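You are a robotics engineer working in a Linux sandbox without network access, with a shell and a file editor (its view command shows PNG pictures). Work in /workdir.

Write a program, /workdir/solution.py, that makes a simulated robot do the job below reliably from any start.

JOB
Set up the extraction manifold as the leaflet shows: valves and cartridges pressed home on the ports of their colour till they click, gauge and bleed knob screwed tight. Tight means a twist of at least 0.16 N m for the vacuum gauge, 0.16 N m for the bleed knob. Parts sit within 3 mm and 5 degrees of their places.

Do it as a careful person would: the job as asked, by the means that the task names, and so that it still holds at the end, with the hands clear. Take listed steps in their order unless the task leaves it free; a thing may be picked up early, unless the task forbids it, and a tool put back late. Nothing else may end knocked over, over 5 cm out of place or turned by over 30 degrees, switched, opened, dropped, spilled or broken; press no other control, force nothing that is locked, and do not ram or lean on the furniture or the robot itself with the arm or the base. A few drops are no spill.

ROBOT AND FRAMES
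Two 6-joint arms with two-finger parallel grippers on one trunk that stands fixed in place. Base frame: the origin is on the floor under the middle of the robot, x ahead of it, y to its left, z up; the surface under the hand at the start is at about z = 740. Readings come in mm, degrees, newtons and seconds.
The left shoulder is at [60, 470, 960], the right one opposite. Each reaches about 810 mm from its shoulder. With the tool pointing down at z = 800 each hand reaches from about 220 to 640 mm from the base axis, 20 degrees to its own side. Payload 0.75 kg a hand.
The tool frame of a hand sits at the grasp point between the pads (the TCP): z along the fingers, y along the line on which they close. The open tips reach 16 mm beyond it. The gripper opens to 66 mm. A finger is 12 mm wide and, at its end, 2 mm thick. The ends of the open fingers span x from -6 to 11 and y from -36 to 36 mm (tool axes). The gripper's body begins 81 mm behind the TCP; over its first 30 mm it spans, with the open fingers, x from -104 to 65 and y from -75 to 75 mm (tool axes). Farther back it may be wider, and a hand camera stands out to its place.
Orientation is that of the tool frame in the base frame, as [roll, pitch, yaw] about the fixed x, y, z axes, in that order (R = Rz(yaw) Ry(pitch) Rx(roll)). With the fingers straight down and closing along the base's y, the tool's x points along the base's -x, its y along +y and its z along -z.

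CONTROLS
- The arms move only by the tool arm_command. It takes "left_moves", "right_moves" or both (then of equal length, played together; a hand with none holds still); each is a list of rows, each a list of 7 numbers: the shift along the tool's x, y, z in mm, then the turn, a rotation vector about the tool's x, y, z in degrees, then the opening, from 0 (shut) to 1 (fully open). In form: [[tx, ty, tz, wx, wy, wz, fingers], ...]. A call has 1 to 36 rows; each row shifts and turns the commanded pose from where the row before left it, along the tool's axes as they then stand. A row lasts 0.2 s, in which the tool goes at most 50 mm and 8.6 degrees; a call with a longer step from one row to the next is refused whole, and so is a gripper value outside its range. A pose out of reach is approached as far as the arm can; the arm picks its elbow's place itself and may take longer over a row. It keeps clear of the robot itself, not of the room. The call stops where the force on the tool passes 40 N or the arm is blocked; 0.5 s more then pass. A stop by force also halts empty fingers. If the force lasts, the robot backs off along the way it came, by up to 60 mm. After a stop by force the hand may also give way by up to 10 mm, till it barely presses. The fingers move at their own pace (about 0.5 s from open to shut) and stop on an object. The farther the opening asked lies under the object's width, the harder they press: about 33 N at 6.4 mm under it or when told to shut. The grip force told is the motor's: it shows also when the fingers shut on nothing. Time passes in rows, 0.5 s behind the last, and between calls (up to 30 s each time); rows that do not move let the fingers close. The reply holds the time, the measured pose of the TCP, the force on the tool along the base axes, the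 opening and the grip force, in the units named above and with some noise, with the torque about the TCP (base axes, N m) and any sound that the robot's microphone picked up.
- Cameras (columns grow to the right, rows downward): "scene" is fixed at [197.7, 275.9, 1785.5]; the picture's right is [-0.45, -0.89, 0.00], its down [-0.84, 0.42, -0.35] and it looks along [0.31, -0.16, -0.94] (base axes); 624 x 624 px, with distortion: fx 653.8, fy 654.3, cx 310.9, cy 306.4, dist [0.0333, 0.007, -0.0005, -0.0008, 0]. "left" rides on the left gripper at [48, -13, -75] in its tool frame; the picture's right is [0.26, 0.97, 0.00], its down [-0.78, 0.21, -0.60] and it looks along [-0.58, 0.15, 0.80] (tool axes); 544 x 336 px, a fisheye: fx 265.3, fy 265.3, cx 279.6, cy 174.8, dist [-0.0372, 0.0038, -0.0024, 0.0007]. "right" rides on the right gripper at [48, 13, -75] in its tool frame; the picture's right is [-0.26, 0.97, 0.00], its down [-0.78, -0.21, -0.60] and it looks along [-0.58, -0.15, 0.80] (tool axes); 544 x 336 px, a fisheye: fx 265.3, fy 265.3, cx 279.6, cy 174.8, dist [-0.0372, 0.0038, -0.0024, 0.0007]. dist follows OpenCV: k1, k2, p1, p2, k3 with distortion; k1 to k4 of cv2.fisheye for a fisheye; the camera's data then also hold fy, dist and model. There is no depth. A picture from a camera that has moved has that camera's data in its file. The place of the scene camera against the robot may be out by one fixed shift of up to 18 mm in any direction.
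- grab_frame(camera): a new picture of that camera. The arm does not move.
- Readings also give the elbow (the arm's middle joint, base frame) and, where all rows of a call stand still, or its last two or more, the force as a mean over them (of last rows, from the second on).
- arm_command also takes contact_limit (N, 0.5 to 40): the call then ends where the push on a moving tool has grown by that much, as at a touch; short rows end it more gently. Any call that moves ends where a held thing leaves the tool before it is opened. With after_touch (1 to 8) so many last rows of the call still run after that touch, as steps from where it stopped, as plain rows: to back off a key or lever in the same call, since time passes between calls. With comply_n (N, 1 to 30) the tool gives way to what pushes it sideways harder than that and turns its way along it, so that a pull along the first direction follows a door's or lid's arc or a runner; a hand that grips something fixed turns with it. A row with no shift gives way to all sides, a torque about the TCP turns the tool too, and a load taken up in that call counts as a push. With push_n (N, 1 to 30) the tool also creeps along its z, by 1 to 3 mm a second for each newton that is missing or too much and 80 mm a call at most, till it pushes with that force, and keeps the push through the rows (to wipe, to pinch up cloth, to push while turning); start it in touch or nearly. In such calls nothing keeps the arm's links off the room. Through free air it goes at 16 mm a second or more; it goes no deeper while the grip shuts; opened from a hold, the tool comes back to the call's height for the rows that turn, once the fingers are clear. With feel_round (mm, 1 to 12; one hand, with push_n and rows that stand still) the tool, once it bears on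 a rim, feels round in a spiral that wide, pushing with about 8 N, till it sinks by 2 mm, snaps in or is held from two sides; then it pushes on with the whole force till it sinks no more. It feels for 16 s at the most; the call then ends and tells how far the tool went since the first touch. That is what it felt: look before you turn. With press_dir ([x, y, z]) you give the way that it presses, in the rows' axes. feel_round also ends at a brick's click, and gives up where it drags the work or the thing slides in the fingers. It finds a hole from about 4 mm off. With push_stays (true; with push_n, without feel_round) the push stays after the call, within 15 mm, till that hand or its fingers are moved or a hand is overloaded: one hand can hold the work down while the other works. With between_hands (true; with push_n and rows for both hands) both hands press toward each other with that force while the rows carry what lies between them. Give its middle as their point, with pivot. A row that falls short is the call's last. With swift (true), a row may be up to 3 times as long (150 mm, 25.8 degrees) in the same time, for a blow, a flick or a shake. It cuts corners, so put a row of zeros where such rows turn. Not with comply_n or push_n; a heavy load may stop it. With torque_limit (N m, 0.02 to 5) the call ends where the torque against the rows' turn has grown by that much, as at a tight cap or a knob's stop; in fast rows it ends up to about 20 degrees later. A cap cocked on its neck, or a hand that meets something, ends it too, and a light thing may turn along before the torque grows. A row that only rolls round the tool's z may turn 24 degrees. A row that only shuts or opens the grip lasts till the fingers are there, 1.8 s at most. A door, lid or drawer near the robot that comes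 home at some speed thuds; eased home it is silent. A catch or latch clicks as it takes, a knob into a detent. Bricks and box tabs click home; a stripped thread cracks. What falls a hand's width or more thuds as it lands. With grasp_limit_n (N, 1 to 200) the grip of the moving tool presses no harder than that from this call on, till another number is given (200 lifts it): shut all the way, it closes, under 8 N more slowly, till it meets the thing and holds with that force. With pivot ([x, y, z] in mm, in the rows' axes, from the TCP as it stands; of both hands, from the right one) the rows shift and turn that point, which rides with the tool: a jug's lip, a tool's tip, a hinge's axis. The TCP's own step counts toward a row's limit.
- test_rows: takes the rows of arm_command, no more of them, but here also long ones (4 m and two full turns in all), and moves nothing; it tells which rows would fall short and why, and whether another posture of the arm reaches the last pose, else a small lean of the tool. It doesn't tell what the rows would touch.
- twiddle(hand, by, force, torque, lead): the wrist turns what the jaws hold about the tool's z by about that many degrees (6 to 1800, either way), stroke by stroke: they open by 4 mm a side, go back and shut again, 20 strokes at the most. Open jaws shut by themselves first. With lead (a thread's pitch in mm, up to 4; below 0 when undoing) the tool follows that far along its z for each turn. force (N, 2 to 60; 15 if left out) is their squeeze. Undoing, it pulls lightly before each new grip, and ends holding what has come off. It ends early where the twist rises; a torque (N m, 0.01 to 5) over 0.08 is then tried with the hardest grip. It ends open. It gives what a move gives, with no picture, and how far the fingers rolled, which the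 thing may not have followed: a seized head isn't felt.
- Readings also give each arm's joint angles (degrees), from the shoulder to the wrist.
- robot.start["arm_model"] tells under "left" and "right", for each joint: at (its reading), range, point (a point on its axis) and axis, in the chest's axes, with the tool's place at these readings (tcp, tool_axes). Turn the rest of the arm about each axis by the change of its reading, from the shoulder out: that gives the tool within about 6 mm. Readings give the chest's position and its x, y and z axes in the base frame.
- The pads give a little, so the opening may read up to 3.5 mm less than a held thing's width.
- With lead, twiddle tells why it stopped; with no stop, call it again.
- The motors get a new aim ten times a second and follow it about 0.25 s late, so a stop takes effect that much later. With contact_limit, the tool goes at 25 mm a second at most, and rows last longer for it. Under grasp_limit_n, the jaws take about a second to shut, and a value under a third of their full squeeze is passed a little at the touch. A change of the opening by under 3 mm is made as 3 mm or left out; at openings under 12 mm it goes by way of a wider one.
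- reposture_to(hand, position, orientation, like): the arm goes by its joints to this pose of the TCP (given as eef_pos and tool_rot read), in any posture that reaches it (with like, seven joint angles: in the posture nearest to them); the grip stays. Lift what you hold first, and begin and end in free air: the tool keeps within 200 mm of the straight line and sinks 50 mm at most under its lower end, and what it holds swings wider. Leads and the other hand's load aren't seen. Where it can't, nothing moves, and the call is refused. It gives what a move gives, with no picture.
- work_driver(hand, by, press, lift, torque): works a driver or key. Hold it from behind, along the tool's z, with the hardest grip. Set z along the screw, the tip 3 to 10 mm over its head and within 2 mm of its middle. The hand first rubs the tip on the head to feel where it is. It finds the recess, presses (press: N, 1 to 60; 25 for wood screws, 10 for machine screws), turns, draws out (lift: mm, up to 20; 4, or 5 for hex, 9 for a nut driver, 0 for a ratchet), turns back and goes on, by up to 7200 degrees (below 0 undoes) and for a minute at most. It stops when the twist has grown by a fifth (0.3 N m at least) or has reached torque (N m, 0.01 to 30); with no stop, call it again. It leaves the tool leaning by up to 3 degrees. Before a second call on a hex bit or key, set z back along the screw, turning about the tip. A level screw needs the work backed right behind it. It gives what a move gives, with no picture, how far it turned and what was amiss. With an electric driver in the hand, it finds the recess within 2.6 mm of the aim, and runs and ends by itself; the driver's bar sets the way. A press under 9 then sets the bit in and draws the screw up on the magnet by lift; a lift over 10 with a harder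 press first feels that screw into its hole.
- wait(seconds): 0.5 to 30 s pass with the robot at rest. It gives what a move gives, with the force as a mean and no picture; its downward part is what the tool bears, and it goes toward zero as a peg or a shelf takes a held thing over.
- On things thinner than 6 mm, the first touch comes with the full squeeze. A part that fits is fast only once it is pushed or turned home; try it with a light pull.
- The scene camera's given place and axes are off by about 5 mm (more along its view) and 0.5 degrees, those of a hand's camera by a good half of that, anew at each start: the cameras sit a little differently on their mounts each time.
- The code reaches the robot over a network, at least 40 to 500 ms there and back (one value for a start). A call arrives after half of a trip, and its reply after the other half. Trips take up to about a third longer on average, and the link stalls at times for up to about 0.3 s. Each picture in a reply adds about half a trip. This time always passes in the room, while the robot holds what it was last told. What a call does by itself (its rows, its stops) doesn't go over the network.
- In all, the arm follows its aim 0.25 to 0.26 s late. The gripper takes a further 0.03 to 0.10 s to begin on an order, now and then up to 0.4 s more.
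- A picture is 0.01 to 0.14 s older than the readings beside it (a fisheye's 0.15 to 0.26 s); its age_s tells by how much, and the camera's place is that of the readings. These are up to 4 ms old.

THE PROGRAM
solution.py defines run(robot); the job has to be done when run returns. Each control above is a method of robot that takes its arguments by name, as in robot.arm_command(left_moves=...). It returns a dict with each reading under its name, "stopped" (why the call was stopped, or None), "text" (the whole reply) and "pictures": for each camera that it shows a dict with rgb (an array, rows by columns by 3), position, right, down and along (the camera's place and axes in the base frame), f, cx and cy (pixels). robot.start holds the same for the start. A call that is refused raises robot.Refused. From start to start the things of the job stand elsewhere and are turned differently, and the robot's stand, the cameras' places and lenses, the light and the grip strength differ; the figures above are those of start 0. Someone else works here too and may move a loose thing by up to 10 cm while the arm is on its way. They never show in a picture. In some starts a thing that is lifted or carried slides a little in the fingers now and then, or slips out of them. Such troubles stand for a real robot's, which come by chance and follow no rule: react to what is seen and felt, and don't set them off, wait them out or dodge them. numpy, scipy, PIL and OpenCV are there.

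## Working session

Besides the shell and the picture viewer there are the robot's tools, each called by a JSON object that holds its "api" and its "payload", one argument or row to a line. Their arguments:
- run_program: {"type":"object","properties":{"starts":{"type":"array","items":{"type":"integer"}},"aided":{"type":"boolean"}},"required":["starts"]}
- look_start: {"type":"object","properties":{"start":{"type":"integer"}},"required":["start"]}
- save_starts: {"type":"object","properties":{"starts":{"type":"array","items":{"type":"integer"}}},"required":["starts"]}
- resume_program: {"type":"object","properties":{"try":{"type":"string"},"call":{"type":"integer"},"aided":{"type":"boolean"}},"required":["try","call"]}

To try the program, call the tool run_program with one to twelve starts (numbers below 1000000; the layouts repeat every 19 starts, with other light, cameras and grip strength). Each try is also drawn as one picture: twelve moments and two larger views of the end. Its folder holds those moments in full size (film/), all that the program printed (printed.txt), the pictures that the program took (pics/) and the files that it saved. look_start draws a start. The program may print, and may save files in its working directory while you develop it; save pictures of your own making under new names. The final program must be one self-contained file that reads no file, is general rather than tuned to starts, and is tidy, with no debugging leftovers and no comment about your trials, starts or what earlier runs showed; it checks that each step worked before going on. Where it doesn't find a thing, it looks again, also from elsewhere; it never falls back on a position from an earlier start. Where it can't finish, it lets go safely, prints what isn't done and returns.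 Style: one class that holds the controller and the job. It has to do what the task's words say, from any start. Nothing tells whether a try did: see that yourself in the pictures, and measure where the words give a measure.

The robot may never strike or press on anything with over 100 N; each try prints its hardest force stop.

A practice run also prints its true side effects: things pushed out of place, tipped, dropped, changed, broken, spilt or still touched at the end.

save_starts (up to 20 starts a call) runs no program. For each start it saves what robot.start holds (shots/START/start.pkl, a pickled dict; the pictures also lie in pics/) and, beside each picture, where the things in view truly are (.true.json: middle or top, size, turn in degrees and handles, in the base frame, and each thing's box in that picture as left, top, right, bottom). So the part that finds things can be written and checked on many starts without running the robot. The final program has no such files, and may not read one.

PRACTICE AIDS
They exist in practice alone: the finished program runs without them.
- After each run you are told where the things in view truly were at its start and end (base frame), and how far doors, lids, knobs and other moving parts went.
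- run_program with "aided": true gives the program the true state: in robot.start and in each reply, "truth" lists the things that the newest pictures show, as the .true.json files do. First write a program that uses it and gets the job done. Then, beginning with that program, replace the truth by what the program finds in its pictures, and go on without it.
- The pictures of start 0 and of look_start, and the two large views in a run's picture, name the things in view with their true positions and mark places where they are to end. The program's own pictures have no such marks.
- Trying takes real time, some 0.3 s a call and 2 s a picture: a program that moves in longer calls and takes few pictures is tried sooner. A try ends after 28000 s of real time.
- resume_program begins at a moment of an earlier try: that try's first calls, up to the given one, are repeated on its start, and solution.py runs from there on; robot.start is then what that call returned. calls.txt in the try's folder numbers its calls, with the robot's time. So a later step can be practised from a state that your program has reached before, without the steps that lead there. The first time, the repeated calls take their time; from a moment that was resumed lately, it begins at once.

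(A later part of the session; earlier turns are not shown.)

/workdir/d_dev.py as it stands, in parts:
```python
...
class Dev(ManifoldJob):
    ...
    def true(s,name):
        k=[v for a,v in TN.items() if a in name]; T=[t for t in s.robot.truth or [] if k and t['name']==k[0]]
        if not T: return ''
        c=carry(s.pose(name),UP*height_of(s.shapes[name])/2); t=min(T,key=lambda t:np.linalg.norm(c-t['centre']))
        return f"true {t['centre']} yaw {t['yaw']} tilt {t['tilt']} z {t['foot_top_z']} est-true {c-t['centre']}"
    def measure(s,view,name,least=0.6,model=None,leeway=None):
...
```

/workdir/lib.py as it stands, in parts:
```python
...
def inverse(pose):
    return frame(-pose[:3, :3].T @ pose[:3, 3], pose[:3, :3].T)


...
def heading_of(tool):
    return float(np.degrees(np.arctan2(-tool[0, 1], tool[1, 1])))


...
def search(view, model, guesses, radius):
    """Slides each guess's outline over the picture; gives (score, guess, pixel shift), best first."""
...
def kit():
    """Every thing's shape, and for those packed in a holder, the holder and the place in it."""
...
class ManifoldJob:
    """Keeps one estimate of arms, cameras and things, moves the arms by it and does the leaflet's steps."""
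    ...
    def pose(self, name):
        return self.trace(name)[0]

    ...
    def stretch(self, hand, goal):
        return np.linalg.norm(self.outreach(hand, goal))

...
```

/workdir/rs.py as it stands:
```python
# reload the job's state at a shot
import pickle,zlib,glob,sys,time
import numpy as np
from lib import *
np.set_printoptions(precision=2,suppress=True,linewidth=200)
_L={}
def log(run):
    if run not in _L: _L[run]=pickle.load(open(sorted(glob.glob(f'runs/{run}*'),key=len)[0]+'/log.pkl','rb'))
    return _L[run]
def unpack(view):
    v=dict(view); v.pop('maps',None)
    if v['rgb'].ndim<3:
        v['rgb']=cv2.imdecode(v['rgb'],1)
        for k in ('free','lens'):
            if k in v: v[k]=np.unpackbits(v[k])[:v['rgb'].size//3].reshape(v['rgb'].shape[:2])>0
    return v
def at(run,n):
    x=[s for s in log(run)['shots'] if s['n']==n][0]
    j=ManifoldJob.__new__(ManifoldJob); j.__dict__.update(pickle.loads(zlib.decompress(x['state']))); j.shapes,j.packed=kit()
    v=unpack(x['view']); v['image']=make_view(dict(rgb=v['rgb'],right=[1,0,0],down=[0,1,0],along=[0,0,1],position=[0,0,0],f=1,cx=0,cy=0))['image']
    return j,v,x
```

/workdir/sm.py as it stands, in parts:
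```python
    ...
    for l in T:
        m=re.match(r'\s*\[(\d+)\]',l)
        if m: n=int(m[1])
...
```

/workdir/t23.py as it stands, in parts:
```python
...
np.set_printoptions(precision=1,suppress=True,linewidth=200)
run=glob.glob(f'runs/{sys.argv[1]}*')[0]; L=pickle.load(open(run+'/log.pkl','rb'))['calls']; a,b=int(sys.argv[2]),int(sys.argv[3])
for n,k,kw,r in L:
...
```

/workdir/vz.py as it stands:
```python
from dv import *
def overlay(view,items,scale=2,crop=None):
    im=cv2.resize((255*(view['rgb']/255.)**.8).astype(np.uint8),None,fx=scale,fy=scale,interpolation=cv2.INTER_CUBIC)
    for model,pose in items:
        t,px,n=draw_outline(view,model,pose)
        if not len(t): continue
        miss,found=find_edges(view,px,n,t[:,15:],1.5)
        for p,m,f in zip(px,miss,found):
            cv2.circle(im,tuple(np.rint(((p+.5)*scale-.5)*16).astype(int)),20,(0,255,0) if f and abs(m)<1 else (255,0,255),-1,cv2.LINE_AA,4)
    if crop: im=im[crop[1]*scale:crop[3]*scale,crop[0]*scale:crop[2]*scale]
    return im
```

{"api": "run_program", "payload": {
  "starts": [12,10,8,3],
  "aided": true
}}

```text
start 12: the program ran to its end; ended at 874 s after 306 calls; force stops 0; side effects: none; picture: runs/036_start12/film.png
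truly, at the start (base frame, mm): vial rack middle [391.0, 277.0, 781.0], turned -92.0 degrees; amber vial middle [502.0, 415.0, 782.0], turned -80.0 degrees; amber vial middle [510.0, 370.0, 782.0], turned -80.0 degrees; amber vial middle [518.0, 324.0, 782.0], turned -80.0 degrees; amber vial middle [527.0, 279.0, 782.0], turned -80.0 degrees; manifold lid middle [704.0, 368.0, 760.0], turned -79.0 degrees; flow valve middle [360.0, -230.0, 764.0], turned -93.0 degrees; flow valve middle [365.0, -138.0, 764.0], turned -93.0 degrees; flow valve middle [357.0, -276.0, 764.0], turned -93.0 degrees; flow valve middle [362.0, -184.0, 764.0], turned -93.0 degrees; extraction cartridge middle [412.0, -186.0, 786.0], turned -93.0 degrees; extraction cartridge middle [407.0, -278.0, 786.0], turned -93.0 degrees; extraction cartridge middle [415.0, -141.0, 786.0], turned -93.0 degrees; extraction cartridge middle [409.0, -232.0, 786.0], turned -93.0 degrees; vacuum gauge middle [584.0, -165.0, 757.0], turned -100.0 degrees; bleed knob middle [685.0, -216.0, 750.0], turned -121.0 degrees
truly, at the end (base frame, mm): vial rack middle [391.0, 277.0, 781.0], turned -92.0 degrees; amber vial middle [502.0, 415.0, 782.0], turned -80.0 degrees; amber vial middle [510.0, 370.0, 782.0], turned -80.0 degrees; amber vial middle [518.0, 324.0, 782.0], turned -80.0 degrees; amber vial middle [527.0, 279.0, 782.0], turned -80.0 degrees; manifold lid middle [704.0, 368.0, 760.0], turned -79.0 degrees; flow valve middle [360.0, -230.0, 764.0], turned -93.0 degrees; flow valve middle [357.0, -276.0, 764.0], turned -93.0 degrees; flow valve middle [362.0, -184.0, 764.0], turned -93.0 degrees; extraction cartridge middle [412.0, -186.0, 786.0], turned -93.0 degrees; extraction cartridge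 middle [407.0, -278.0, 786.0], turned -93.0 degrees; extraction cartridge middle [415.0, -141.0, 786.0], turned -93.0 degrees; extraction cartridge middle [409.0, -232.0, 786.0], turned -93.0 degrees; vacuum gauge middle [569.0, -74.0, 807.0], turned -96.0 degrees; bleed knob middle [503.0, -75.0, 800.0], turned -94.0 degrees; glass vacuum tank middle [537.0, 40.0, 792.0], turned -90.0 degrees

start 10: the program ran to its end; ended at 739 s after 256 calls; force stops 0; side effects: none; picture: runs/036_start10/film.png
truly, at the start (base frame, mm): vial rack middle [414.0, 263.0, 781.0], turned -89.0 degrees; amber vial middle [578.0, 453.0, 782.0], turned -77.0 degrees; amber vial middle [588.0, 409.0, 782.0], turned -77.0 degrees; amber vial middle [599.0, 364.0, 782.0], turned -77.0 degrees; amber vial middle [609.0, 319.0, 782.0], turned -77.0 degrees; manifold lid middle [721.0, 366.0, 760.0], turned -96.0 degrees; flow valve middle [408.0, -257.0, 764.0], turned -122.0 degrees; flow valve middle [457.0, -180.0, 764.0], turned -122.0 degrees; flow valve middle [383.0, -296.0, 764.0], turned -122.0 degrees; flow valve middle [432.0, -218.0, 764.0], turned -122.0 degrees; extraction cartridge middle [475.0, -245.0, 786.0], turned -122.0 degrees; extraction cartridge middle [425.0, -323.0, 787.0], turned -122.0 degrees; extraction cartridge middle [499.0, -206.0, 786.0], turned -122.0 degrees; extraction cartridge middle [450.0, -284.0, 787.0], turned -122.0 degrees; vacuum gauge middle [592.0, -191.0, 757.0], turned -115.0 degrees; bleed knob middle [729.0, -299.0, 750.0], turned -113.0 degrees
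truly, at the end (base frame, mm): vial rack middle [414.0, 263.0, 781.0], turned -89.0 degrees; amber vial middle [578.0, 453.0, 782.0], turned -77.0 degrees; amber vial middle [588.0, 409.0, 782.0], turned -77.0 degrees; amber vial middle [599.0, 364.0, 782.0], turned -77.0 degrees; amber vial middle [609.0, 319.0, 782.0], turned -77.0 degrees; manifold lid middle [721.0, 366.0, 760.0], turned -96.0 degrees; flow valve middle [408.0, -257.0, 764.0], turned -122.0 degrees; flow valve middle [457.0, -180.0, 764.0], turned -122.0 degrees; flow valve middle [383.0, -296.0, 764.0], turned -122.0 degrees; flow valve middle [432.0, -218.0, 764.0], turned -122.0 degrees; extraction cartridge middle [475.0, -245.0, 786.0], turned -122.0 degrees; extraction cartridge middle [425.0, -323.0, 787.0], turned -122.0 degrees; extraction cartridge middle [499.0, -206.0, 786.0], turned -122.0 degrees; extraction cartridge middle [450.0, -284.0, 787.0], turned -122.0 degrees; vacuum gauge middle [575.0, -71.0, 807.0], turned -119.0 degrees; bleed knob middle [509.0, -72.0, 800.0], turned -99.0 degrees

start 8: the program ran to its end; ended at 796 s after 274 calls; force stops 0; side effects: none; picture: runs/036_start8/film.png
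truly, at the start (base frame, mm): vial rack middle [491.0, 376.0, 781.0], turned -76.0 degrees; amber vial middle [605.0, 411.0, 782.0], turned -94.0 degrees; amber vial middle [602.0, 365.0, 782.0], turned -94.0 degrees; amber vial middle [599.0, 319.0, 782.0], turned -94.0 degrees; amber vial middle [596.0, 273.0, 782.0], turned -94.0 degrees; manifold lid middle [755.0, 334.0, 760.0], turned -94.0 degrees; flow valve middle [441.0, -300.0, 765.0], turned -66.0 degrees; flow valve middle [403.0, -217.0, 764.0], turned -66.0 degrees; flow valve middle [460.0, -342.0, 765.0], turned -66.0 degrees; flow valve middle [422.0, -259.0, 764.0], turned -66.0 degrees; extraction cartridge middle [467.0, -238.0, 786.0], turned -66.0 degrees; extraction cartridge middle [505.0, -322.0, 787.0], turned -66.0 degrees; extraction cartridge middle [448.0, -196.0, 786.0], turned -66.0 degrees; extraction cartridge middle [486.0, -280.0, 786.0], turned -66.0 degrees; vacuum gauge middle [598.0, -237.0, 757.0], turned -98.0 degrees; bleed knob middle [582.0, -331.0, 750.0], turned -69.0 degrees
truly, at the end (base frame, mm): vial rack middle [491.0, 376.0, 781.0], turned -76.0 degrees; amber vial middle [605.0, 411.0, 782.0], turned -94.0 degrees; amber vial middle [602.0, 365.0, 782.0], turned -94.0 degrees; amber vial middle [599.0, 319.0, 782.0], turned -94.0 degrees; amber vial middle [596.0, 273.0, 782.0], turned -94.0 degrees; manifold lid middle [755.0, 334.0, 760.0], turned -94.0 degrees; flow valve middle [441.0, -300.0, 765.0], turned -66.0 degrees; flow valve middle [403.0, -217.0, 764.0], turned -66.0 degrees; flow valve middle [460.0, -342.0, 765.0], turned -66.0 degrees; flow valve middle [422.0, -259.0, 764.0], turned -66.0 degrees; extraction cartridge middle [467.0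, -238.0, 786.0], turned -66.0 degrees; extraction cartridge middle [505.0, -322.0, 787.0], turned -66.0 degrees; extraction cartridge middle [448.0, -196.0, 786.0], turned -66.0 degrees; extraction cartridge middle [486.0, -280.0, 786.0], turned -66.0 degrees; vacuum gauge middle [559.0, -77.0, 807.0], turned -97.0 degrees; bleed knob middle [493.0, -74.0, 800.0], turned -62.0 degrees

start 3: the program ran to its end; ended at 714 s after 245 calls; force stops 0; side effects: none; picture: runs/036_start3/film.png
truly, at the start (base frame, mm): vial rack middle [410.0, 281.0, 781.0], turned -86.0 degrees; amber vial middle [528.0, 375.0, 782.0], turned -83.0 degrees; amber vial middle [534.0, 330.0, 782.0], turned -83.0 degrees; amber vial middle [539.0, 284.0, 782.0], turned -83.0 degrees; amber vial middle [545.0, 238.0, 782.0], turned -83.0 degrees; manifold lid middle [766.0, 358.0, 760.0], turned -106.0 degrees; flow valve middle [434.0, -304.0, 765.0], turned -64.0 degrees; flow valve middle [394.0, -221.0, 764.0], turned -64.0 degrees; flow valve middle [453.0, -345.0, 765.0], turned -64.0 degrees; flow valve middle [414.0, -262.0, 764.0], turned -64.0 degrees; extraction cartridge middle [459.0, -241.0, 786.0], turned -64.0 degrees; extraction cartridge middle [499.0, -324.0, 787.0], turned -64.0 degrees; extraction cartridge middle [439.0, -199.0, 786.0], turned -64.0 degrees; extraction cartridge middle [479.0, -282.0, 786.0], turned -64.0 degrees; vacuum gauge middle [604.0, -184.0, 757.0], turned -118.0 degrees; bleed knob middle [586.0, -291.0, 750.0], turned -71.0 degrees
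truly, at the end (base frame, mm): vial rack middle [410.0, 281.0, 781.0], turned -86.0 degrees; amber vial middle [528.0, 375.0, 782.0], turned -83.0 degrees; amber vial middle [534.0, 330.0, 782.0], turned -83.0 degrees; amber vial middle [539.0, 284.0, 782.0], turned -83.0 degrees; amber vial middle [545.0, 238.0, 782.0], turned -83.0 degrees; manifold lid middle [766.0, 358.0, 760.0], turned -106.0 degrees; flow valve middle [434.0, -304.0, 765.0], turned -64.0 degrees; flow valve middle [453.0, -345.0, 765.0], turned -64.0 degrees; flow valve middle [414.0, -262.0, 765.0], turned -64.0 degrees; extraction cartridge middle [459.0, -241.0, 786.0], turned -64.0 degrees; extraction cartridge middle [499.0, -324.0, 787.0], turned -63.0 degrees; extraction cartridge middle [479.0, -282.0, 786.0], turned -64.0 degrees; vacuum gauge middle [562.0, -77.0, 807.0], turned -99.0 degrees; bleed knob middle [496.0, -75.0, 800.0], turned -57.0 degrees; glass vacuum tank middle [533.0, 38.0, 792.0], turned -91.0 degrees; cartridge block middle [446.0, -272.0, 749.0], turned -64.0 degrees
```

```bash
cd /workdir; for s in 12 10 8 3; do echo == $s; grep -E '^(RUN|ARC|Trouble|.*Error)' runs/036_start$s/printed.txt | sed -E 's/true \[([^]]*), [0-9.]+\] yaw ([-0-9.]+).*/[\1] y\2/; s/\.0([],]|$)/\1/g' | cut -c4-150; done; grep -m2 'torque' runs/036_start12/printed.txt | cut -c1-400
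```

```text
== 12
uble: the knob is not where it was.
 28 20 110
 knob 6.5 0:-90/0.02 0.1:-90/-0.12 0.2:-91/-0.01 0.2:-91/0.21 [502, -74] y-105
 knob 5.8 0:-90/0.10 0.1:-90/0.06 0.2:-90/0.10 0.2:-91/0.19 [503, -74] y-105
 knob 4.7 0:-90/0.02 0.1:-90/0.13 0.2:-91/0.08 0.2:T66/0.09 [504, -74] y-80
 knob 3.2 0:-90/0.11 0.1:-90/0.19 0.2:-90/0.15 0.2:-90/0.21 [505, -74] y-81
 knob 2.0 0:-90/0.06 0.1:-90/0.06 0.2:-90/-0.07 0.2:-90/0.17 [505, -74] y-82
 knob 0.9 0:-90/0.00 0.1:-90/0.02 0.2:-90/-0.09 0.2:-90/0.43 [506, -74] y-80
 knob -0.6 33 0.12:-39/0.48 0.16:-39/0.54 0.2:-39/0.50 0.25:-40/0.50 0.3:-39/0.44 0.36:-39/0.63 0.45:-40/0.57 [506, -74] y-93
 knob -0.6 33 0.12:-39/0.51 0.16:-39/0.56 0.2:-40/0.56 0.25:-39/0.45 0.3:-40/0.57 0.36:-39/0.49 0.45:-39/0.53 [506, -73] y-93
 40 35 85
 gauge 4.3 0:-50/0.19 0.1:-50/0.07 0.2:-51/0.03 0.2:-50/0.21 [572, -72] y63
 gauge 4.3 0:-50/0.14 0.1:-50/0.15 0.2:-50/0.16 0.2:-50/0.15 [572, -72] y-141
 gauge 4.3 0:-51/-0.06 0.1:-50/-0.06 0.2:-50/0.14 0.2:-51/0.11 [572, -72] y16
 gauge 4.3 0:-51/-0.08 0.1:-51/0.17 0.2:-51/0.12 0.2:-50/0.19 [572, -72] y172
 gauge 4.3 0:-51/0.07 0.1:-51/0.01 0.2:-50/0.18 0.2:-50/0.20 [572, -72] y-31
 gauge 4.3 0:-50/0.30 0.1:-50/-0.01 0.2:-50/0.13 0.2:-50/0.26 [571, -72] y-95
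 gauge 4.3 0:-50/0.30 0.1:-50/0.23 0.2:-50/0.03 0.2:-50/0.35 [571, -73] y-95
 gauge 4.3 0:-50/-0.09 0.1:-50/-0.17 0.2:-50/-0.04 0.2:-50/0.41 [570, -73] y-95
 gauge 4.3 0:-50/-0.13 0.1:-50/0.03 0.2:-50/0.10 0.2:-50/0.69 [570, -73] y-95
 gauge 4.3 22 0.12:T32/-0.12 0.16:-39/0.50 0.2:-39/0.13 0.25:-40/0.50 0.3:-40/0.65 0.36:-40/0.64 0.45:-40/0.53 [570, -73] y-96
 gauge 4.3 33 0.12:T4/0.02 0.16:-39/0.69 0.2:-39/0.89 0.25:-40/0.58 0.3:-40/0.93 0.36:T10/0.04 0.45:-39/0.80 [569, -74] y-96
== 10
 28 20 110
 knob 5.9 0:-90/0.20 0.1:-90/0.11 0.2:-90/-0.07 0.2:-91/0.28 [505, -72] y-83
 knob 5.2 0:-90/0.20 0.1:-91/0.09 0.2:-91/0.08 0.2:-91/0.19 [506, -72] y-83
 knob 4.3 0:-91/0.14 0.1:-91/-0.09 0.2:-90/-0.19 0.2:-90/0.22 [507, -72] y-82
 knob 3.4 0:-91/0.09 0.1:-90/0.07 0.2:-91/0.14 0.2:-91/0.26 [508, -72] y-83
 knob 2.4 0:-91/0.21 0.1:-91/0.26 0.2:-90/0.21 0.2:-90/0.26 [508, -72] y-82
 knob 0.9 0:-90/0.15 0.1:-90/0.02 0.2:-90/0.00 0.2:-90/0.36 [507, -72] y-81
 knob -1.0 33 0.12:-39/0.70 0.16:-39/0.57 0.2:-39/0.73 0.25:-39/0.64 0.3:-39/0.73 0.36:-39/0.70 0.45:-39/0.71 [507, -72] y-99
 knob -1.3 33 0.12:-39/0.74 0.16:-39/0.73 0.2:-39/0.70 0.25:-39/0.85 0.3:-39/0.76 0.36:-39/0.74 0.45:-39/0.69 [508, -72] y-99
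 40 35 85
 gauge 2.9 0:-50/-0.10 0.1:-50/-0.27 0.2:-50/-0.27 0.2:-51/-0.17 [575, -71] y55
 gauge 2.4 0:-51/-0.21 0.1:-51/0.02 0.2:-51/-0.02 0.2:-51/0.15 [575, -71] y-148
 gauge 2.1 0:-50/0.06 0.1:-51/-0.30 0.2:-50/-0.21 0.2:-50/-0.24 [576, -71] y9
 gauge 1.8 0:-51/-0.21 0.1:-51/-0.04 0.2:-51/-0.07 0.2:-50/0.12 [576, -71] y167
 gauge 1.8 0:-51/-0.12 0.1:-51/-0.32 0.2:-51/-0.28 0.2:T51/-0.10 [575, -71] y-35
 gauge -0.1 22 0.12:-41/-0.07 0.16:-40/0.11 0.2:-40/0.56 0.25:-40/0.69 0.3:-40/0.18 0.36:-40/0.73 0.45:-40/0.74 [575, -71] y-119
 gauge -0.1 33 0.12:T32/-0.20 0.16:-38/0.81 0.2:-39/1.05 0.25:-39/0.78 0.3:T11/-0.13 0.36:-39/0.96 0.45:-39/1.09 [575, -71] y-119
== 8
 28 20 110
 knob 6.6 0:-90/0.17 0.1:-91/0.16 0.2:-91/0.05 0.2:-90/0.20 [502, -74] y-54
 knob 6.1 0:-90/0.01 0.1:-90/0.23 0.2:-90/0.06 0.2:-91/0.29 [502, -74] y-59
 knob 4.5 0:-90/0.13 0.1:-90/0.12 0.2:-90/0.08 0.2:-91/0.22 [502, -74] y-61
 knob 3.3 0:-90/0.02 0.1:-91/0.05 0.2:-90/0.25 0.2:-91/0.19 [502, -74] y-60
 knob 2.1 0:-90/0.17 0.1:-90/0.19 0.2:-90/-0.03 0.2:-91/0.16 [502, -74] y-60
 knob 0.9 0:-90/0.13 0.1:-91/-0.06 0.2:-90/0.14 0.2:-89/0.50 [503, -74] y-58
 knob -0.5 33 0.12:-39/0.48 0.16:-39/0.56 0.2:-39/0.55 0.25:-40/0.55 0.3:-40/0.57 0.36:-40/0.60 0.45:-39/0.47 [502, -73] y-59
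 knob -0.5 33 0.12:-40/0.48 0.16:-40/0.53 0.2:-40/0.55 0.25:-39/0.50 0.3:-39/0.48 0.36:-39/0.65 0.45:-39/0.58 [502, -73] y-59
uble: the gauge is not where it was.
 40 30 85
 gauge 3.0 0:-55/0.15 0.1:-55/-0.02 0.2:-56/-0.01 0.2:-55/0.08 [567, -73] y54
 gauge 2.2 0:-55/-0.09 0.1:-56/-0.02 0.2:-55/-0.12 0.2:-55/0.17 [567, -73] y-171
 gauge 1.6 0:-55/-0.09 0.1:-55/-0.04 0.2:-55/0.03 0.2:-55/0.26 [566, -74] y-35
 gauge 0.8 0:-55/0.04 0.1:-55/0.09 0.2:-56/0.05 0.2:-55/0.13 [565, -74] y98
 gauge 0.4 0:-55/0.14 0.1:-56/0.23 0.2:-55/0.05 0.2:-55/0.17 [564, -74] y-96
 gauge -0.3 22 0.12:-40/0.75 0.16:-40/0.26 0.2:-40/0.30 0.25:-40/0.62 0.3:-40/0.56 0.36:-40/0.45 0.45:-40/0.42 [562, -75] y-96
 gauge -0.5 33 0.12:T2/-0.14 0.16:-39/0.81 0.2:-39/0.93 0.25:-40/0.95 0.3:-40/0.69 0.36:-39/0.93 0.45:-40/0.93 [559, -77] y-97
== 3
 28 20 110
 knob 6.4 0:-91/-0.14 0.1:-90/-0.09 0.2:-90/-0.07 0.2:-90/0.09 [502, -74] y-61
 knob 5.8 0:-90/-0.07 0.1:-90/-0.04 0.2:-91/0.08 0.2:-90/0.22 [502, -74] y-60
 knob 4.3 0:-90/0.20 0.1:-90/0.17 0.2:-90/0.24 0.2:-91/0.28 [502, -74] y-60
 knob 2.9 0:-90/0.07 0.1:-90/-0.11 0.2:-90/0.19 0.2:-91/0.10 [502, -74] y-61
 knob 1.8 0:-90/-0.10 0.1:-90/0.08 0.2:-90/0.22 0.2:-91/0.24 [502, -74] y-61
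 knob 0.6 0:-90/0.15 0.1:-90/0.19 0.2:-90/0.20 0.2:-89/0.60 [501, -74] y-56
 knob -0.7 33 0.12:-39/0.64 0.16:-39/0.69 0.2:-39/0.68 0.25:-40/0.66 0.3:-39/0.69 0.36:-39/0.64 0.45:-39/0.71 [500, -74] y-56
 knob -0.6 33 0.12:-39/0.74 0.16:-40/0.58 0.2:-39/0.73 0.25:-39/0.69 0.3:-39/0.58 0.36:-39/0.54 0.45:-39/0.70 [500, -74] y-56
 40 30 85
 gauge 2.9 0:-56/0.11 0.1:-55/0.12 0.2:-56/-0.17 0.2:-55/-0.05 [566, -74] y39
 gauge 2.8 0:-55/0.27 0.1:-55/0.26 0.2:-56/0.25 0.2:-55/-0.03 [566, -74] y175
 gauge 1.6 0:-55/0.22 0.1:-56/0.16 0.2:-55/0.20 0.2:-56/0.00 [566, -74] y-51
 gauge 0.9 0:-55/0.04 0.1:-55/-0.09 0.2:-55/0.15 0.2:-55/0.17 [565, -75] y90
 gauge 0.1 22 0.12:-41/-0.08 0.16:-40/0.17 0.2:-40/0.30 0.25:-40/0.19 0.3:-40/0.42 0.36:-40/0.08 0.45:-40/0.48 [563, -75] y-99
 gauge 0.1 33 0.12:-40/0.79 0.16:T4/0.05 0.2:-39/0.94 0.25:-40/0.90 0.3:-40/0.91 0.36:-40/0.58 0.45:-40/0.78 [562, -77] y-99
   [91] t=266.2 stopped=stopped in row 12 (right hand): the torque grew by the amount asked; the commanded pose is now the measured one []
   [275] t=789.9 stopped=stopped in row 7 (right hand): the torque grew by the amount asked; the commanded pose is now the measured one []
```

```bash
cd /workdir && cat > t41.py <<'E'
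from rs import *
for s in (12,10,8,3):
    L=log(f'036_start{s}'); C=[c for c in L['calls'] if c[1]=='arm_command' and 'right_moves' in c[2]]; G={}
    def tw(r):
        R=Rotation.from_euler('xyz',r['right_tool_rot'],degrees=True).as_matrix(); T=np.array(r['right_wrist_torque']); return T[2],T@R[:,2]/R[2,2]
    for a,b in zip(C,C[1:]):
        g=a[2].get('grasp_limit_n')
        if g and g<100 and not b[3]['stopped']:
            key=('knob' if a[3]['right_finger_gap']<35 else 'gauge',g,'short' if len(b[2]['right_moves'])<9 else 'long')
            G.setdefault(key,[]).append([*tw(a[3]),*tw(b[3]),a[3]['right_grasp_force']])
    print('==',s)
    for k,v in G.items():
        v=np.array(v)
        if k[1]>12: print(k,'Tz0',' '.join('%d'%round(100*x) for x in v[:9,0]),'| Tz',' '.join('%d'%round(100*x) for x in v[:9,2]),'| t6',' '.join('%d'%round(100*x) for x in v[:9,3]),'|G',np.round(np.median(v[:,4])))
        else: print(k,np.median(v,0),v.std(0))
    import rs; rs._L.clear()
E
python3 t41.py
```

```text
== 12
('knob', 12, 'long') [ 0.   -0.04  0.06 -0.09  9.8 ] [0.09 0.03 0.02 0.02 0.28]
('knob', 33, 'long') Tz0 -13 -14 -15 -13 -18 | Tz 8 5 6 4 25 | t6 -16 -19 -17 -22 4 |G 33.0
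('knob', 33, 'short') Tz0 -14 -17 -14 -22 -8 -28 -19 -19 -18 | Tz 34 37 36 28 36 35 38 32 38 | t6 17 24 24 19 23 25 30 22 24 |G 33.0
('gauge', 12, 'long') [-0.04  0.    0.02 -0.11  9.8 ] [0.15 0.06 0.07 0.09 0.23]
('gauge', 22, 'long') Tz0 -18 -16 -16 -20 -21 -33 -8 -21 -41 | Tz 3 -1 -5 -1 -1 -7 27 20 28 | t6 -13 -25 -32 -28 -16 9 -1 1 13 |G 19.0
('gauge', 22, 'short') Tz0 -24 11 -25 -37 -46 -28 | Tz 26 24 25 28 18 25 | t6 12 -3 11 14 0 7 |G 19.0
('gauge', 33, 'short') Tz0 -12 -42 -8 -42 -22 | Tz 57 47 50 51 58 | t6 29 31 29 27 28 |G 33.0
== 10
('knob', 12, 'long') [-0.04 -0.05  0.08 -0.08  9.6 ] [0.1  0.04 0.02 0.03 0.27]
('knob', 33, 'long') Tz0 -16 -14 -15 -16 -14 -13 | Tz 12 5 7 10 12 23 | t6 -9 -15 -10 -15 -7 -1 |G 33.0
('knob', 33, 'short') Tz0 -20 -1 -17 -14 -15 -19 -16 -21 -18 | Tz 50 56 56 50 58 51 55 53 55 | t6 35 41 39 36 43 44 42 35 45 |G 33.0
('gauge', 12, 'long') [ 0.14  0.   -0.05 -0.15  9.8 ] [0.12 0.05 0.03 0.08 0.25]
('gauge', 22, 'long') Tz0 15 -17 21 -17 | Tz -2 -2 -3 -5 | t6 -26 -27 -10 1 |G 20.0
('gauge', 22, 'short') Tz0 10 12 -26 -32 11 -31 -39 | Tz 3 23 30 37 29 42 35 | t6 -27 -5 8 15 9 21 18 |G 19.0
('gauge', 33, 'short') Tz0 -8 -40 -33 -20 -34 | Tz 73 65 45 76 75 | t6 42 43 36 45 43 |G 33.0
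== 8
('knob', 12, 'long') [-0.04 -0.02  0.08 -0.06  9.8 ] [0.08 0.04 0.02 0.04 0.23]
('knob', 33, 'long') Tz0 -13 -18 -13 -12 -12 -11 | Tz 7 11 9 7 4 39 | t6 -4 -13 -16 -14 -16 23 |G 33.0
('knob', 33, 'short') Tz0 -12 -13 -11 -12 -14 -17 -9 -10 -12 | Tz 36 43 44 43 43 43 38 38 41 | t6 23 25 26 28 30 23 30 21 22 |G 33.0
('gauge', 12, 'long') [ 0.03 -0.02  0.06 -0.17  9.7 ] [0.09 0.05 0.03 0.04 0.4 ]
('gauge', 22, 'long') Tz0 -3 -8 -18 -6 12 | Tz 5 9 8 7 29 | t6 -23 -23 -22 -7 0 |G 19.0
('gauge', 22, 'short') Tz0 -42 -44 -3 -25 -23 -16 -24 | Tz 33 -18 27 37 33 29 18 | t6 -2 8 -2 3 28 -1 3 |G 19.0
('gauge', 33, 'short') Tz0 -26 -41 -44 -19 -44 -41 | Tz 55 52 51 50 49 52 | t6 26 29 21 18 38 32 |G 33.0
== 3
('knob', 12, 'long') [-0.02 -0.02  0.07 -0.05  9.8 ] [0.12 0.05 0.02 0.03 0.19]
('knob', 33, 'long') Tz0 -8 -13 -18 -11 -15 -14 | Tz 1 9 10 -1 9 46 | t6 -8 -2 -14 -13 -13 29 |G 33.0
('knob', 33, 'short') Tz0 -16 -19 -21 -20 -22 -14 -22 -21 -14 | Tz 48 50 47 46 47 50 49 53 44 | t6 35 38 36 29 37 40 31 40 36 |G 33.0
('gauge', 12, 'long') [-0.11 -0.    0.04 -0.19  9.85] [0.13 0.05 0.02 0.04 0.34]
('gauge', 22, 'long') Tz0 15 7 4 -14 | Tz 10 4 4 3 | t6 -7 -23 -32 -7 |G 20.0
('gauge', 22, 'short') Tz0 14 -10 -16 -13 -17 17 -20 | Tz 6 7 14 6 25 25 28 | t6 -20 -13 1 -13 -3 4 7 |G 19.0
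('gauge', 33, 'short') Tz0 -30 -38 -34 -39 -15 -29 | Tz 49 56 56 52 43 49 | t6 22 20 12 15 8 15 |G 33.0
```

```bash
cd /workdir && cat > pr.py <<'E'
# python3 pr.py run a b [all] : printed lines between calls
import sys,re,glob
d=sorted(glob.glob(f'runs/{sys.argv[1]}*'),key=len)[0]; a,b=int(sys.argv[2]),int(sys.argv[3]); n=0; pat=sys.argv[4] if sys.argv[4:] else None
for l in open(d+'/printed.txt'):
    m=re.match(r'\s*\[(\d+)\]',l)
    if m: n=int(m[1])
    if a<=n<=b and l.strip() and (pat is None or re.search(pat,l)):
        l=re.sub(r'\.0(?=[\], ])','',l.strip()); l=re.sub(r' +',' ',l).replace('[ ','[').replace(' ]',']').replace('[0. 0. 0.] [0. 0. 0.]','').replace('-0. ','0 ').replace('-0.]','0]').replace(' 0. ',' 0 ').replace('the commanded pose is now the measured one','').replace('est-true','e-t')
        print(l[:175])
E
python3 pr.py 035_start4 416 480
```

```text
[421] left tank: FAIL 0.93/223/s55 
[423] left tank: FAIL 0.91/182/s49 
[425] left tank: FAIL 0.96/177/s57 
[427] left lid: ok 0.97/251/s1 [-0.6 0.3 -0.9] [0.1 0.1 0.1]
[429] left lid: ok 0.94/242/s1 [0.1 -0.2 -0.3] [0 0.1 0.1]
[431] left lid: ok 0.89/219/s0 0.89/220/s0 [0 0.1 -0.1] [0. 0 0.]
[433] left lid: ok 0.80/182/s0 0.83/189/s0 [0. -0.1 0.] [0. 0 0]
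[439] left lid: ok 0.85/190/s2 0.85/190/s1 [0.3 -0.6 0.2] [0. 0 -0.1] true [708, 345, 760] yaw -95 tilt 0 z [740, 780] e-t [-5. 3.2 0]
[441] left lid: ok 0.78/175/s1 0.78/174/s0 [0. 0 0.] [0. 0.1 -0.1] true [707, 344, 775] yaw -95 tilt 0 z [754, 795] e-t [-5. 3.8 -0.5]
[444] left lid: ok 0.82/183/s0 0.82/183/s0 [0. 0 0] [0 0 0] true [517, 69, 943] yaw -91 tilt 1 z [922, 964] e-t [-3.6 3.2 -0.7]
[444] left tank: ok 0.65/15/s1 0.74/17/s1 [1.1 1.1 0.2] [0.1 0 -0.3]
[446] left lid: ok 0.82/183/s0 0.82/183/s0 [0. 0 0] [0 0 0] true [534, 70, 880] yaw -91 tilt 0 z [860, 901] e-t [-3.9 2.6 -0.6]
[446] left tank: FAIL 0.27/4/s0 0.33/5/s0 
[448] left lid: ok 0.81/181/s0 0.81/181/s0 [0. 0 0] [0 0 0] true [535, 69, 873] yaw -91 tilt 1 z [852, 895] e-t [-3.3 2.5 -0.5]
[448] left tank: FAIL 0.29/5/s0 0.29/5/s0 
[455] left lid: ok 0.83/185/s0 0.82/184/s0 [0. 0 0] [0 0 0.] true [535, 69, 865] yaw -91 tilt 0 z [845, 885] e-t [-3.3 3.3 -1.1]
[455] left tank: FAIL None None 
[457] left lid: ok 0.82/182/s0 0.81/182/s0 [0. 0 0] [0 0 0.] true [532, 70, 865] yaw -91 tilt 0 z [845, 885] e-t [-3.2 2.7 -0.8]
[457] left tank: FAIL None None 
[462] left lid: ok 0.82/183/s0 0.82/183/s0 [0. 0 0] [0. 0 0] true [534, 68, 866] yaw -91 tilt 0 z [845, 887] e-t [-3.3 3. -0.9]
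[462] left tank: FAIL 0.50/5/s0 0.60/6/s0 
[464] left lid: ok 0.81/181/s0 0.81/180/s0 [0. 0 0] [0. 0 0.] true [535, 70, 868] yaw -91 tilt 0 z [848, 888] e-t [-3.8 2.3 -0.7]
[464] left tank: FAIL None None 
[472] left lid: ok 0.82/184/s0 0.82/184/s0 [0. 0 0.] [0. 0 0] true [536, 69, 867] yaw -91 tilt 0 z [847, 888] e-t [-3.7 2.6 -0.4]
[472] left tank: FAIL 0.17/2/s0 0.24/4/s0 
[474] left lid: ok 0.82/184/s0 0.83/184/s0 [0 0 0] [0. 0 0] true [534, 70, 866] yaw -91 tilt 0 z [845, 886] e-t [-3.4 3.2 -1.1]
[474] left tank: FAIL 0.36/5/s0 0.36/5/s0 
[477] left lid: ok 0.83/185/s0 0.83/185/s0 [0. 0 0] [0. 0 0] true [535, 70, 866] yaw -91 tilt 0 z [846, 886] e-t [-3.8 3.1 -0.5]
[477] left tank: FAIL None None 
[479] left lid: ok 0.81/181/s0 0.81/182/s0 [0. 0 0.] [0 0 0] true [534, 69, 868] yaw -91 tilt 0 z [847, 889] e-t [-4.1 2.4 -0.8]
[479] left tank: FAIL 0.60/6/s0 0.60/6/s0 
```

```bash
cd /workdir && python3 pr.py 035_start4 350 416 'tank|gauge:' | cut -c1-110 | tail -22; echo; python3 pr.py 035_start10 167 230 | cut -c1-150
```

```text
[363] right tank: FAIL 0.59/23/s2 0.62/24/s0 
[363] right gauge: ok 0.50/29/s3 0.68/39/s2 [-1.8 -0.5 -0.6] [0. 0 0]
[368] right tank: ok 0.64/23/s2 0.67/24/s1 [0.1 -0.9 -0.1] [0 0 -0.1]
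[368] right gauge: ok 0.67/39/s2 0.69/40/s1 [-0.8 0 -0.2] [0 -0.1 -0.1]
[373] right tank: ok 0.61/22/s1 0.61/22/s0 [0.1 -0.5 0] [0 0 -0.1]
[373] right gauge: ok 0.66/38/s1 0.67/39/s1 [-0.6 0 -0.1] [0 0 0]
[378] right tank: FAIL 0.58/21/s0 0.58/21/s0 
[378] right gauge: ok 0.47/28/s1 0.69/40/s1 [-1.7 -0.4 0.4] [0.1 0 0]
[383] right tank: FAIL 0.57/20/s1 0.57/20/s0 
[383] right gauge: ok 0.49/29/s1 0.69/40/s1 [-1.6 -0.4 0.2] [0.1 0 0]
[388] right tank: FAIL 0.59/19/s2 0.56/18/s1 
[388] right gauge: ok 0.66/39/s1 0.69/40/s1 [-0.5 -0.1 -0.4] [0.1 0 0]
[393] right tank: FAIL 0.52/17/s2 0.53/17/s1 
[393] right gauge: ok 0.54/32/s0 0.67/39/s1 [-1.4 -0.4 0.3] [0.1 0 0]
[398] right tank: FAIL 0.48/16/s3 0.50/16/s1 
[398] right gauge: FAIL 0.59/34/s1 0.69/40/s1  true [557, -77, 807] yaw -97 tilt 0 z [790, 823] e-t [-2.7 2.9 
[399] right tank: FAIL 0.45/15/s2 0.47/15/s1 
[399] right gauge: ok 0.64/37/s1 0.71/41/s1 [-0.5 0.1 -0.3] [0. 0 0]
[404] right tank: FAIL 0.23/7/s2 0.48/15/s2 
[404] right gauge: ok 0.49/29/s0 0.68/39/s1 [-1.6 -0.9 0.2] [0. 0 0]
[409] right tank: FAIL 0.25/8/s2 0.45/15/s2 
[409] right gauge: ok 0.45/26/s1 0.72/41/s2 [-2.2 -0.7 0.1] [0. 0 0]

[167] left tank: ok 0.96/187/s1 [0.1 -0.6 -0.2] [0. 0 0]
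[167] left rack: ok 0.89/118/s0 0.89/118/s0 [-0.1 0.2 0] [0 0 -0.2]
[167] left vial 3: ok 0.58/41/s3 0.70/50/s3 [-1.8 -1.8 -1.2] [-2.3 -0.9 0.1]
== MARK vial 3 into the rack call 167 t=301.4
plan vial 4 {'at': 64, 'width': 22, 'weight': 0.2, 'lean': 16, 'spare': 10, 'hover': 14, 'entry': 4, 'push': 3, 'from': 61.5, 'to': -85, 'score': 7.2}
[169] left stand: ok 0.72/117/s1 0.72/117/s0 [-0.5 0.5 0.] [0.1 0 -0.1]
[171] left stand: ok 0.77/118/s1 0.77/118/s0 [0.4 0.2 0.1] [0.1 0 0]
[173] left stand: ok 0.81/149/s2 0.82/150/s0 [-0.5 0.3 -0.2] [0. 0 0.]
[175] left stand: ok 0.86/169/s2 0.86/169/s0 [0.5 0.2 0.3] [0. 0 0.]
[177] left vial 4: ok 0.62/37/s0 0.68/41/s0 [0.1 -0.2 0.1] [0.2 0 0.] true [609, 319, 782] yaw -77 tilt 0 z [746, 818] e-t [-0.5 3.4 -0.2]
[179] left vial 4: ok 0.61/49/s0 0.69/55/s0 [0.1 -0.1 0] [-0.1 -0.1 0.] true [607, 319, 798] yaw -77 tilt 0 z [762, 834] e-t [0.2 2.9 0.1]
[181] left vial 4: ok 0.57/46/s0 0.68/54/s0 [0.8 -1.9 0] [-1.8 -0.7 -0.2] true [531, 156, 966] yaw -147 tilt 1 z [930, 1002] e-t [1.4 3.4 -0.4]
[181] left tank: ok 0.92/122/s1 [-1.1 0.7 -0.5] [0.1 0.1 0]
[181] left rack: ok 0.67/52/s0 0.81/63/s0 [0.7 0.6 -0.2] [0 0 0.1]
[183] left vial 4: ok 0.79/63/s0 0.70/56/s0 [0. -0.1 -0.1] [-0.1 0 0] true [532, 150, 908] yaw -147 tilt 2 z [872, 944] e-t [1.6 2.8 -0.4]
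[183] left tank: ok 0.93/162/s0 [0. 0.1 -0.1] [0 0 0]
[183] left rack: FAIL 0.57/39/s0 0.56/38/s0  true [533, 72, 792] yaw -90 tilt 0 z [751, 833] e-t [1.3 3.7 -0.7]
[185] left vial 4: ok 0.78/52/s1 0.79/53/s0 [-0.1 0 0.1] [0 0 -0.2] true [533, 150, 832] yaw -147 tilt 3 z [796, 869] e-t [0.5 2.7 0.1]
[185] left tank: ok 0.92/160/s3 [-0.2 0 0.9] [0.1 0 0]
[185] left rack: FAIL 0.58/38/s0 0.61/40/s0  true [533, 72, 792] yaw -90 tilt 0 z [751, 833] e-t [1.3 3.6 -0.7]
[187] left vial 4: ok 0.84/51/s1 0.84/51/s0 [-0.2 0.2 0.1] [0.2 0.1 -0.2] true [533, 148, 822] yaw -147 tilt 3 z [785, 858] e-t [0.9 3.9 -1.5]
[187] left tank: ok 0.93/157/s5 [-0.3 0.6 -0.5] [0. 0 0]
[187] left rack: ok 0.63/41/s1 0.65/42/s0 [-0.3 0.1 0] [0 0 0.]
[195] left vial 4: ok 0.81/47/s0 0.76/44/s1 [-0.1 0.1 0.1] [0. 0.1 0] true [533, 148, 816] yaw -146 tilt 4 z [780, 853] e-t [1.1 2.9 -0.6]
[195] left tank: ok 0.92/153/s2 [0.3 0.1 0] [0. 0.1 0.]
[195] left rack: ok 0.68/44/s0 0.68/44/s0 [0 -0.1 0.] [0 0 0.]
[197] left vial 4: ok 0.73/40/s0 0.74/40/s1 [-0.1 0.1 0.1] [0. 0 0] true [532, 151, 817] yaw -146 tilt 4 z [780, 854] e-t [0.4 2.6 -0.9]
[197] left tank: ok 0.90/146/s1 0.91/148/s0 [0. 0 0.2] [0. 0 0.]
[197] left rack: ok 0.64/37/s0 0.64/37/s0 [0. 0 0.] [0 0 0.]
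[208] left vial 4: ok 0.68/36/s0 0.79/41/s1 [-0.1 0.1 0.] [0.1 0 0] true [533, 150, 817] yaw -146 tilt 4 z [780, 854] e-t [1. 3. -1.4]
[208] left tank: ok 0.93/153/s1 [-0.1 0.2 -0.3] [0. 0 0.]
[208] left rack: ok 0.73/43/s0 0.73/43/s0 [-0.1 0 0] [0 0 0]
[210] left vial 4: ok 0.75/42/s0 0.73/41/s1 [-0.1 0.1 0.] [0.1 0.1 0.] true [532, 149, 818] yaw -146 tilt 4 z [781, 854] e-t [0.8 2.8 -1.]
[210] left tank: ok 0.91/149/s0 [-0.1 0 0.1] [0. 0 0]
[210] left rack: ok 0.68/43/s0 0.70/44/s0 [0 0 0.] [0 0 0]
[221] left vial 4: ok 0.79/44/s0 0.84/47/s0 [0 0.2 0.] [0.1 0 0.] true [533, 147, 815] yaw -146 tilt 3 z [778, 852] e-t [1.3 3. -0.9]
[221] left tank: ok 0.89/147/s0 0.89/147/s0 [0 0.2 -0.1] [0. 0 0.]
[221] left rack: ok 0.64/41/s0 0.66/42/s0 [0 0 0] [0 0 0.]
[223] left vial 4: ok 0.76/44/s0 0.72/42/s0 [0. 0.1 0.] [0. 0 0.] true [534, 149, 820] yaw -146 tilt 3 z [783, 857] e-t [1.3 3.1 -0.8]
[223] left tank: ok 0.90/150/s0 [-0.2 0 0] [0. 0 0]
[223] left rack: ok 0.65/42/s0 0.65/42/s0 [0 0 0] [0 0 0]
```

```bash
cd /workdir && cat > t42.py <<'E'
# foot vs base per shot: run a b name base
from rs import *
run,a,b,name,base=sys.argv[1],int(sys.argv[2]),int(sys.argv[3]),sys.argv[4],sys.argv[5]
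S=log(run)['shots']
for x,y in zip(S,S[1:]):
    if a<=x['n']<=b:
        j=ManifoldJob.__new__(ManifoldJob); j.__dict__.update(pickle.loads(zlib.decompress(x['state']))); j.shapes,j.packed=kit()
        hand=x['view']['camera'].split()[0]
        if hand=='scene': continue
        loc=inverse(j.pose(base))@j.pose(name); p=j.pose(hand)
        print(x['n'],'foot',loc[:3,3].round(1),'tilt',np.degrees(loc[:2,2]).round(1),'hd %.0f ln %.0f'%(heading_of(p),np.degrees(np.arccos(-p[2,2]))),'q',np.degrees(j.arms[hand]['joints']).round(0),'st %.0f'%j.stretch(hand,p),'F',j.now[hand+'_contact_force'])
E
python3 t42.py 035_start10 181 262 'vial 4' rack; grep -h '^plan vial' runs/035_start*/printed.txt | sed -E "s/.*plan (vial .) .*'lean': ([0-9.]+).*'from': ([-0-9.]+), 'to': ([-0-9.]+), 'score': ([-0-9.]+).*/\1 \2 \3 \4 \5/" | sort | awk '{printf "%s:%d/%d/%d  ",$2,$3,$4-90,$5}'; python3 show.py 035_start10 185 187 195 208 s=1.5 crop=130,60,430,300 c=2
```

```text
181 foot [-86.4  -2.2 178.8] tilt [ 0.4 -0.1] hd -85 ln 15 q [ 30.  40.  41.  11.  90. -56.] st 585 F [5.4, -3.7, 1.8]
183 foot [-77.8  -0.7 121. ] tilt [-0.1 -0.2] hd -85 ln 14 q [ 31.  42.  49.  10.  82. -57.] st 573 F [7.2, -5.3, 2.2]
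185 foot [-77.3  -0.3  45.3] tilt [ 0.  -0.2] hd -85 ln 14 q [ 31.  45.  59.  11.  70. -60.] st 554 F [-8.6, 5.1, -2.4]
187 foot [-76.4   0.   33.7] tilt [-0.  -0.1] hd -85 ln 14 q [ 31.  46.  59.  11.  69. -60.] st 553 F [3.3, -2.3, 0.5]
195 foot [-75.3   0.4  28.6] tilt [0.  0.1] hd -85 ln 14 q [ 31.  46.  59.  11.  68. -60.] st 553 F [10.6, -6.3, 13.8]
197 foot [-78.2  -1.4  29.4] tilt [0.3 0.2] hd -85 ln 14 q [ 31.  46.  60.  11.  68. -60.] st 551 F [5.8, -4.7, -0.3]
208 foot [-77.5   0.3  28.8] tilt [0. 0.] hd -85 ln 14 q [ 31.  46.  60.  11.  68. -60.] st 552 F [7.7, -5.3, 11.0]
210 foot [-76.4  -1.   30.3] tilt [0.1 0.2] hd -85 ln 14 q [ 31.  46.  59.  11.  68. -60.] st 552 F [-1.6, 1.2, -2.0]
221 foot [-74.4   0.6  27.4] tilt [-0.2  0.1] hd -85 ln 14 q [ 31.  46.  59.  12.  68. -60.] st 552 F [-2.9, 0.3, 4.4]
223 foot [-76.6   1.6  32.6] tilt [-0.  -0.1] hd -85 ln 14 q [ 31.  46.  59.  11.  68. -60.] st 552 F [5.5, -3.7, -1.0]
231 foot [-76.2   0.7  29.3] tilt [-0.1  0.2] hd -85 ln 14 q [ 31.  46.  59.  12.  68. -60.] st 552 F [6.9, -4.7, 9.0]
233 foot [-77.2  -3.1  31. ] tilt [0.2 0.3] hd -85 ln 14 q [ 31.  45.  61.  11.  68. -60.] st 549 F [2.5, -1.8, -0.6]
242 foot [-74.9  -0.5  28.9] tilt [-0.4 -0. ] hd -85 ln 15 q [ 31.  45.  61.  12.  67. -61.] st 549 F [10.2, -5.7, 11.7]
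244 foot [-80.2  -0.2  32. ] tilt [0.1 0.2] hd -85 ln 14 q [ 30.  45.  60.  11.  68. -60.] st 549 F [10.0, -5.4, -0.4]
255 foot [-77.2   0.6  29.9] tilt [-0.3  0.1] hd -85 ln 15 q [ 30.  45.  61.  12.  67. -60.] st 549 F [3.7, -3.0, 8.6]
257 foot [-73.9  -0.4  35.3] tilt [-0.  0.] hd -85 ln 15 q [ 31.  45.  59.  12.  68. -60.] st 551 F [-4.0, 1.1, -1.2]
1:28/-26/-35  1:28/-3/-30  1:28/-3/-30  1:28/-1/-40  1:32/-46/-30  1:32/-16/-75  1:32/9/-30  1:32/9/-25  1:36/-50/-85  1:36/-49/-85  1:36/-48/-85  1:36/-47/-85  1:36/-46/-45  1:36/-35/-85  1:36/-29/-85  1:40/-12/-85  2:20/-42/-45  2:20/-25/-45  2:20/-22/-45  2:20/-21/-50  2:20/-15/-45  2:28/-22/-85  2:28/-19/-85  2:28/-18/-85  2:28/-8/-85  2:28/-6/-85  2:28/9/-85  2:32/-51/-5  3:16/19/-30  3:16/-47/-30  3:16/-31/-30  3:16/-30/-30  3:16/-27/-30  3:16/-27/-35  3:16/-26/-30  3:16/-26/-30  3:16/-23/-30  3:16/-20/-30  3:16/-13/-35  3:16/-11/-35  3:16/-9/-35  4:16/14/-85  4:16/-52/-85  4:16/-32/-85  4:16/-32/-85  4:16/-31/-85  4:16/-30/-85  4:16/-28/-85  4:16/-20/-85  4:16/-18/-85  4:16/-16/-85  4:16/-14/-85  4:16/-11/-85  
```

View /workdir/v/a.png

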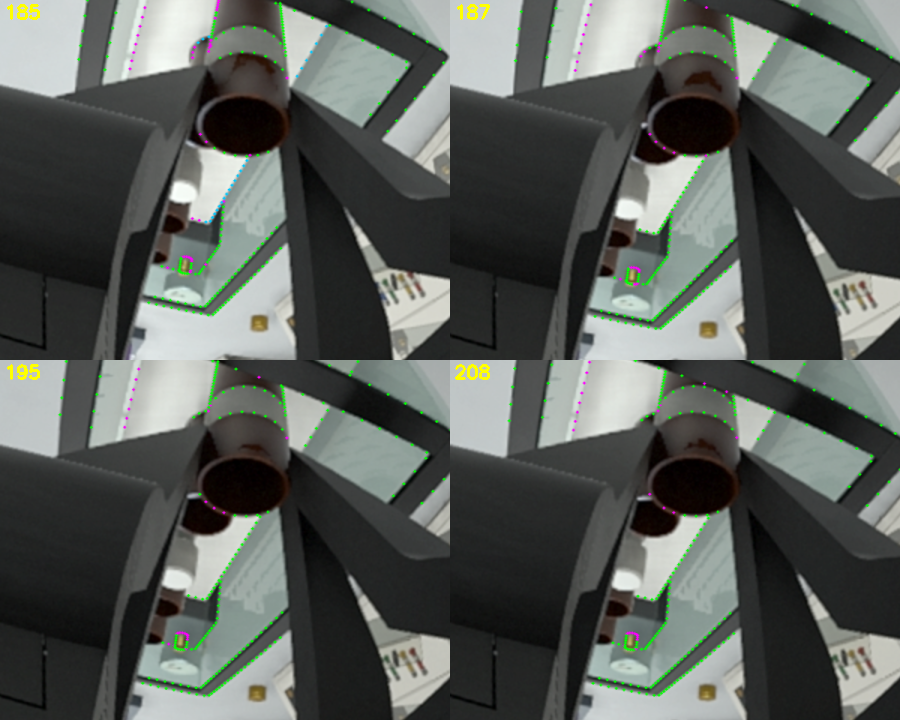

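```bash
cd /workdir && python3 show.py 035_start10 177 179 181 183 185 195 s=2 crop=200,0,400,190 c=3
```

```text
(no output)
```

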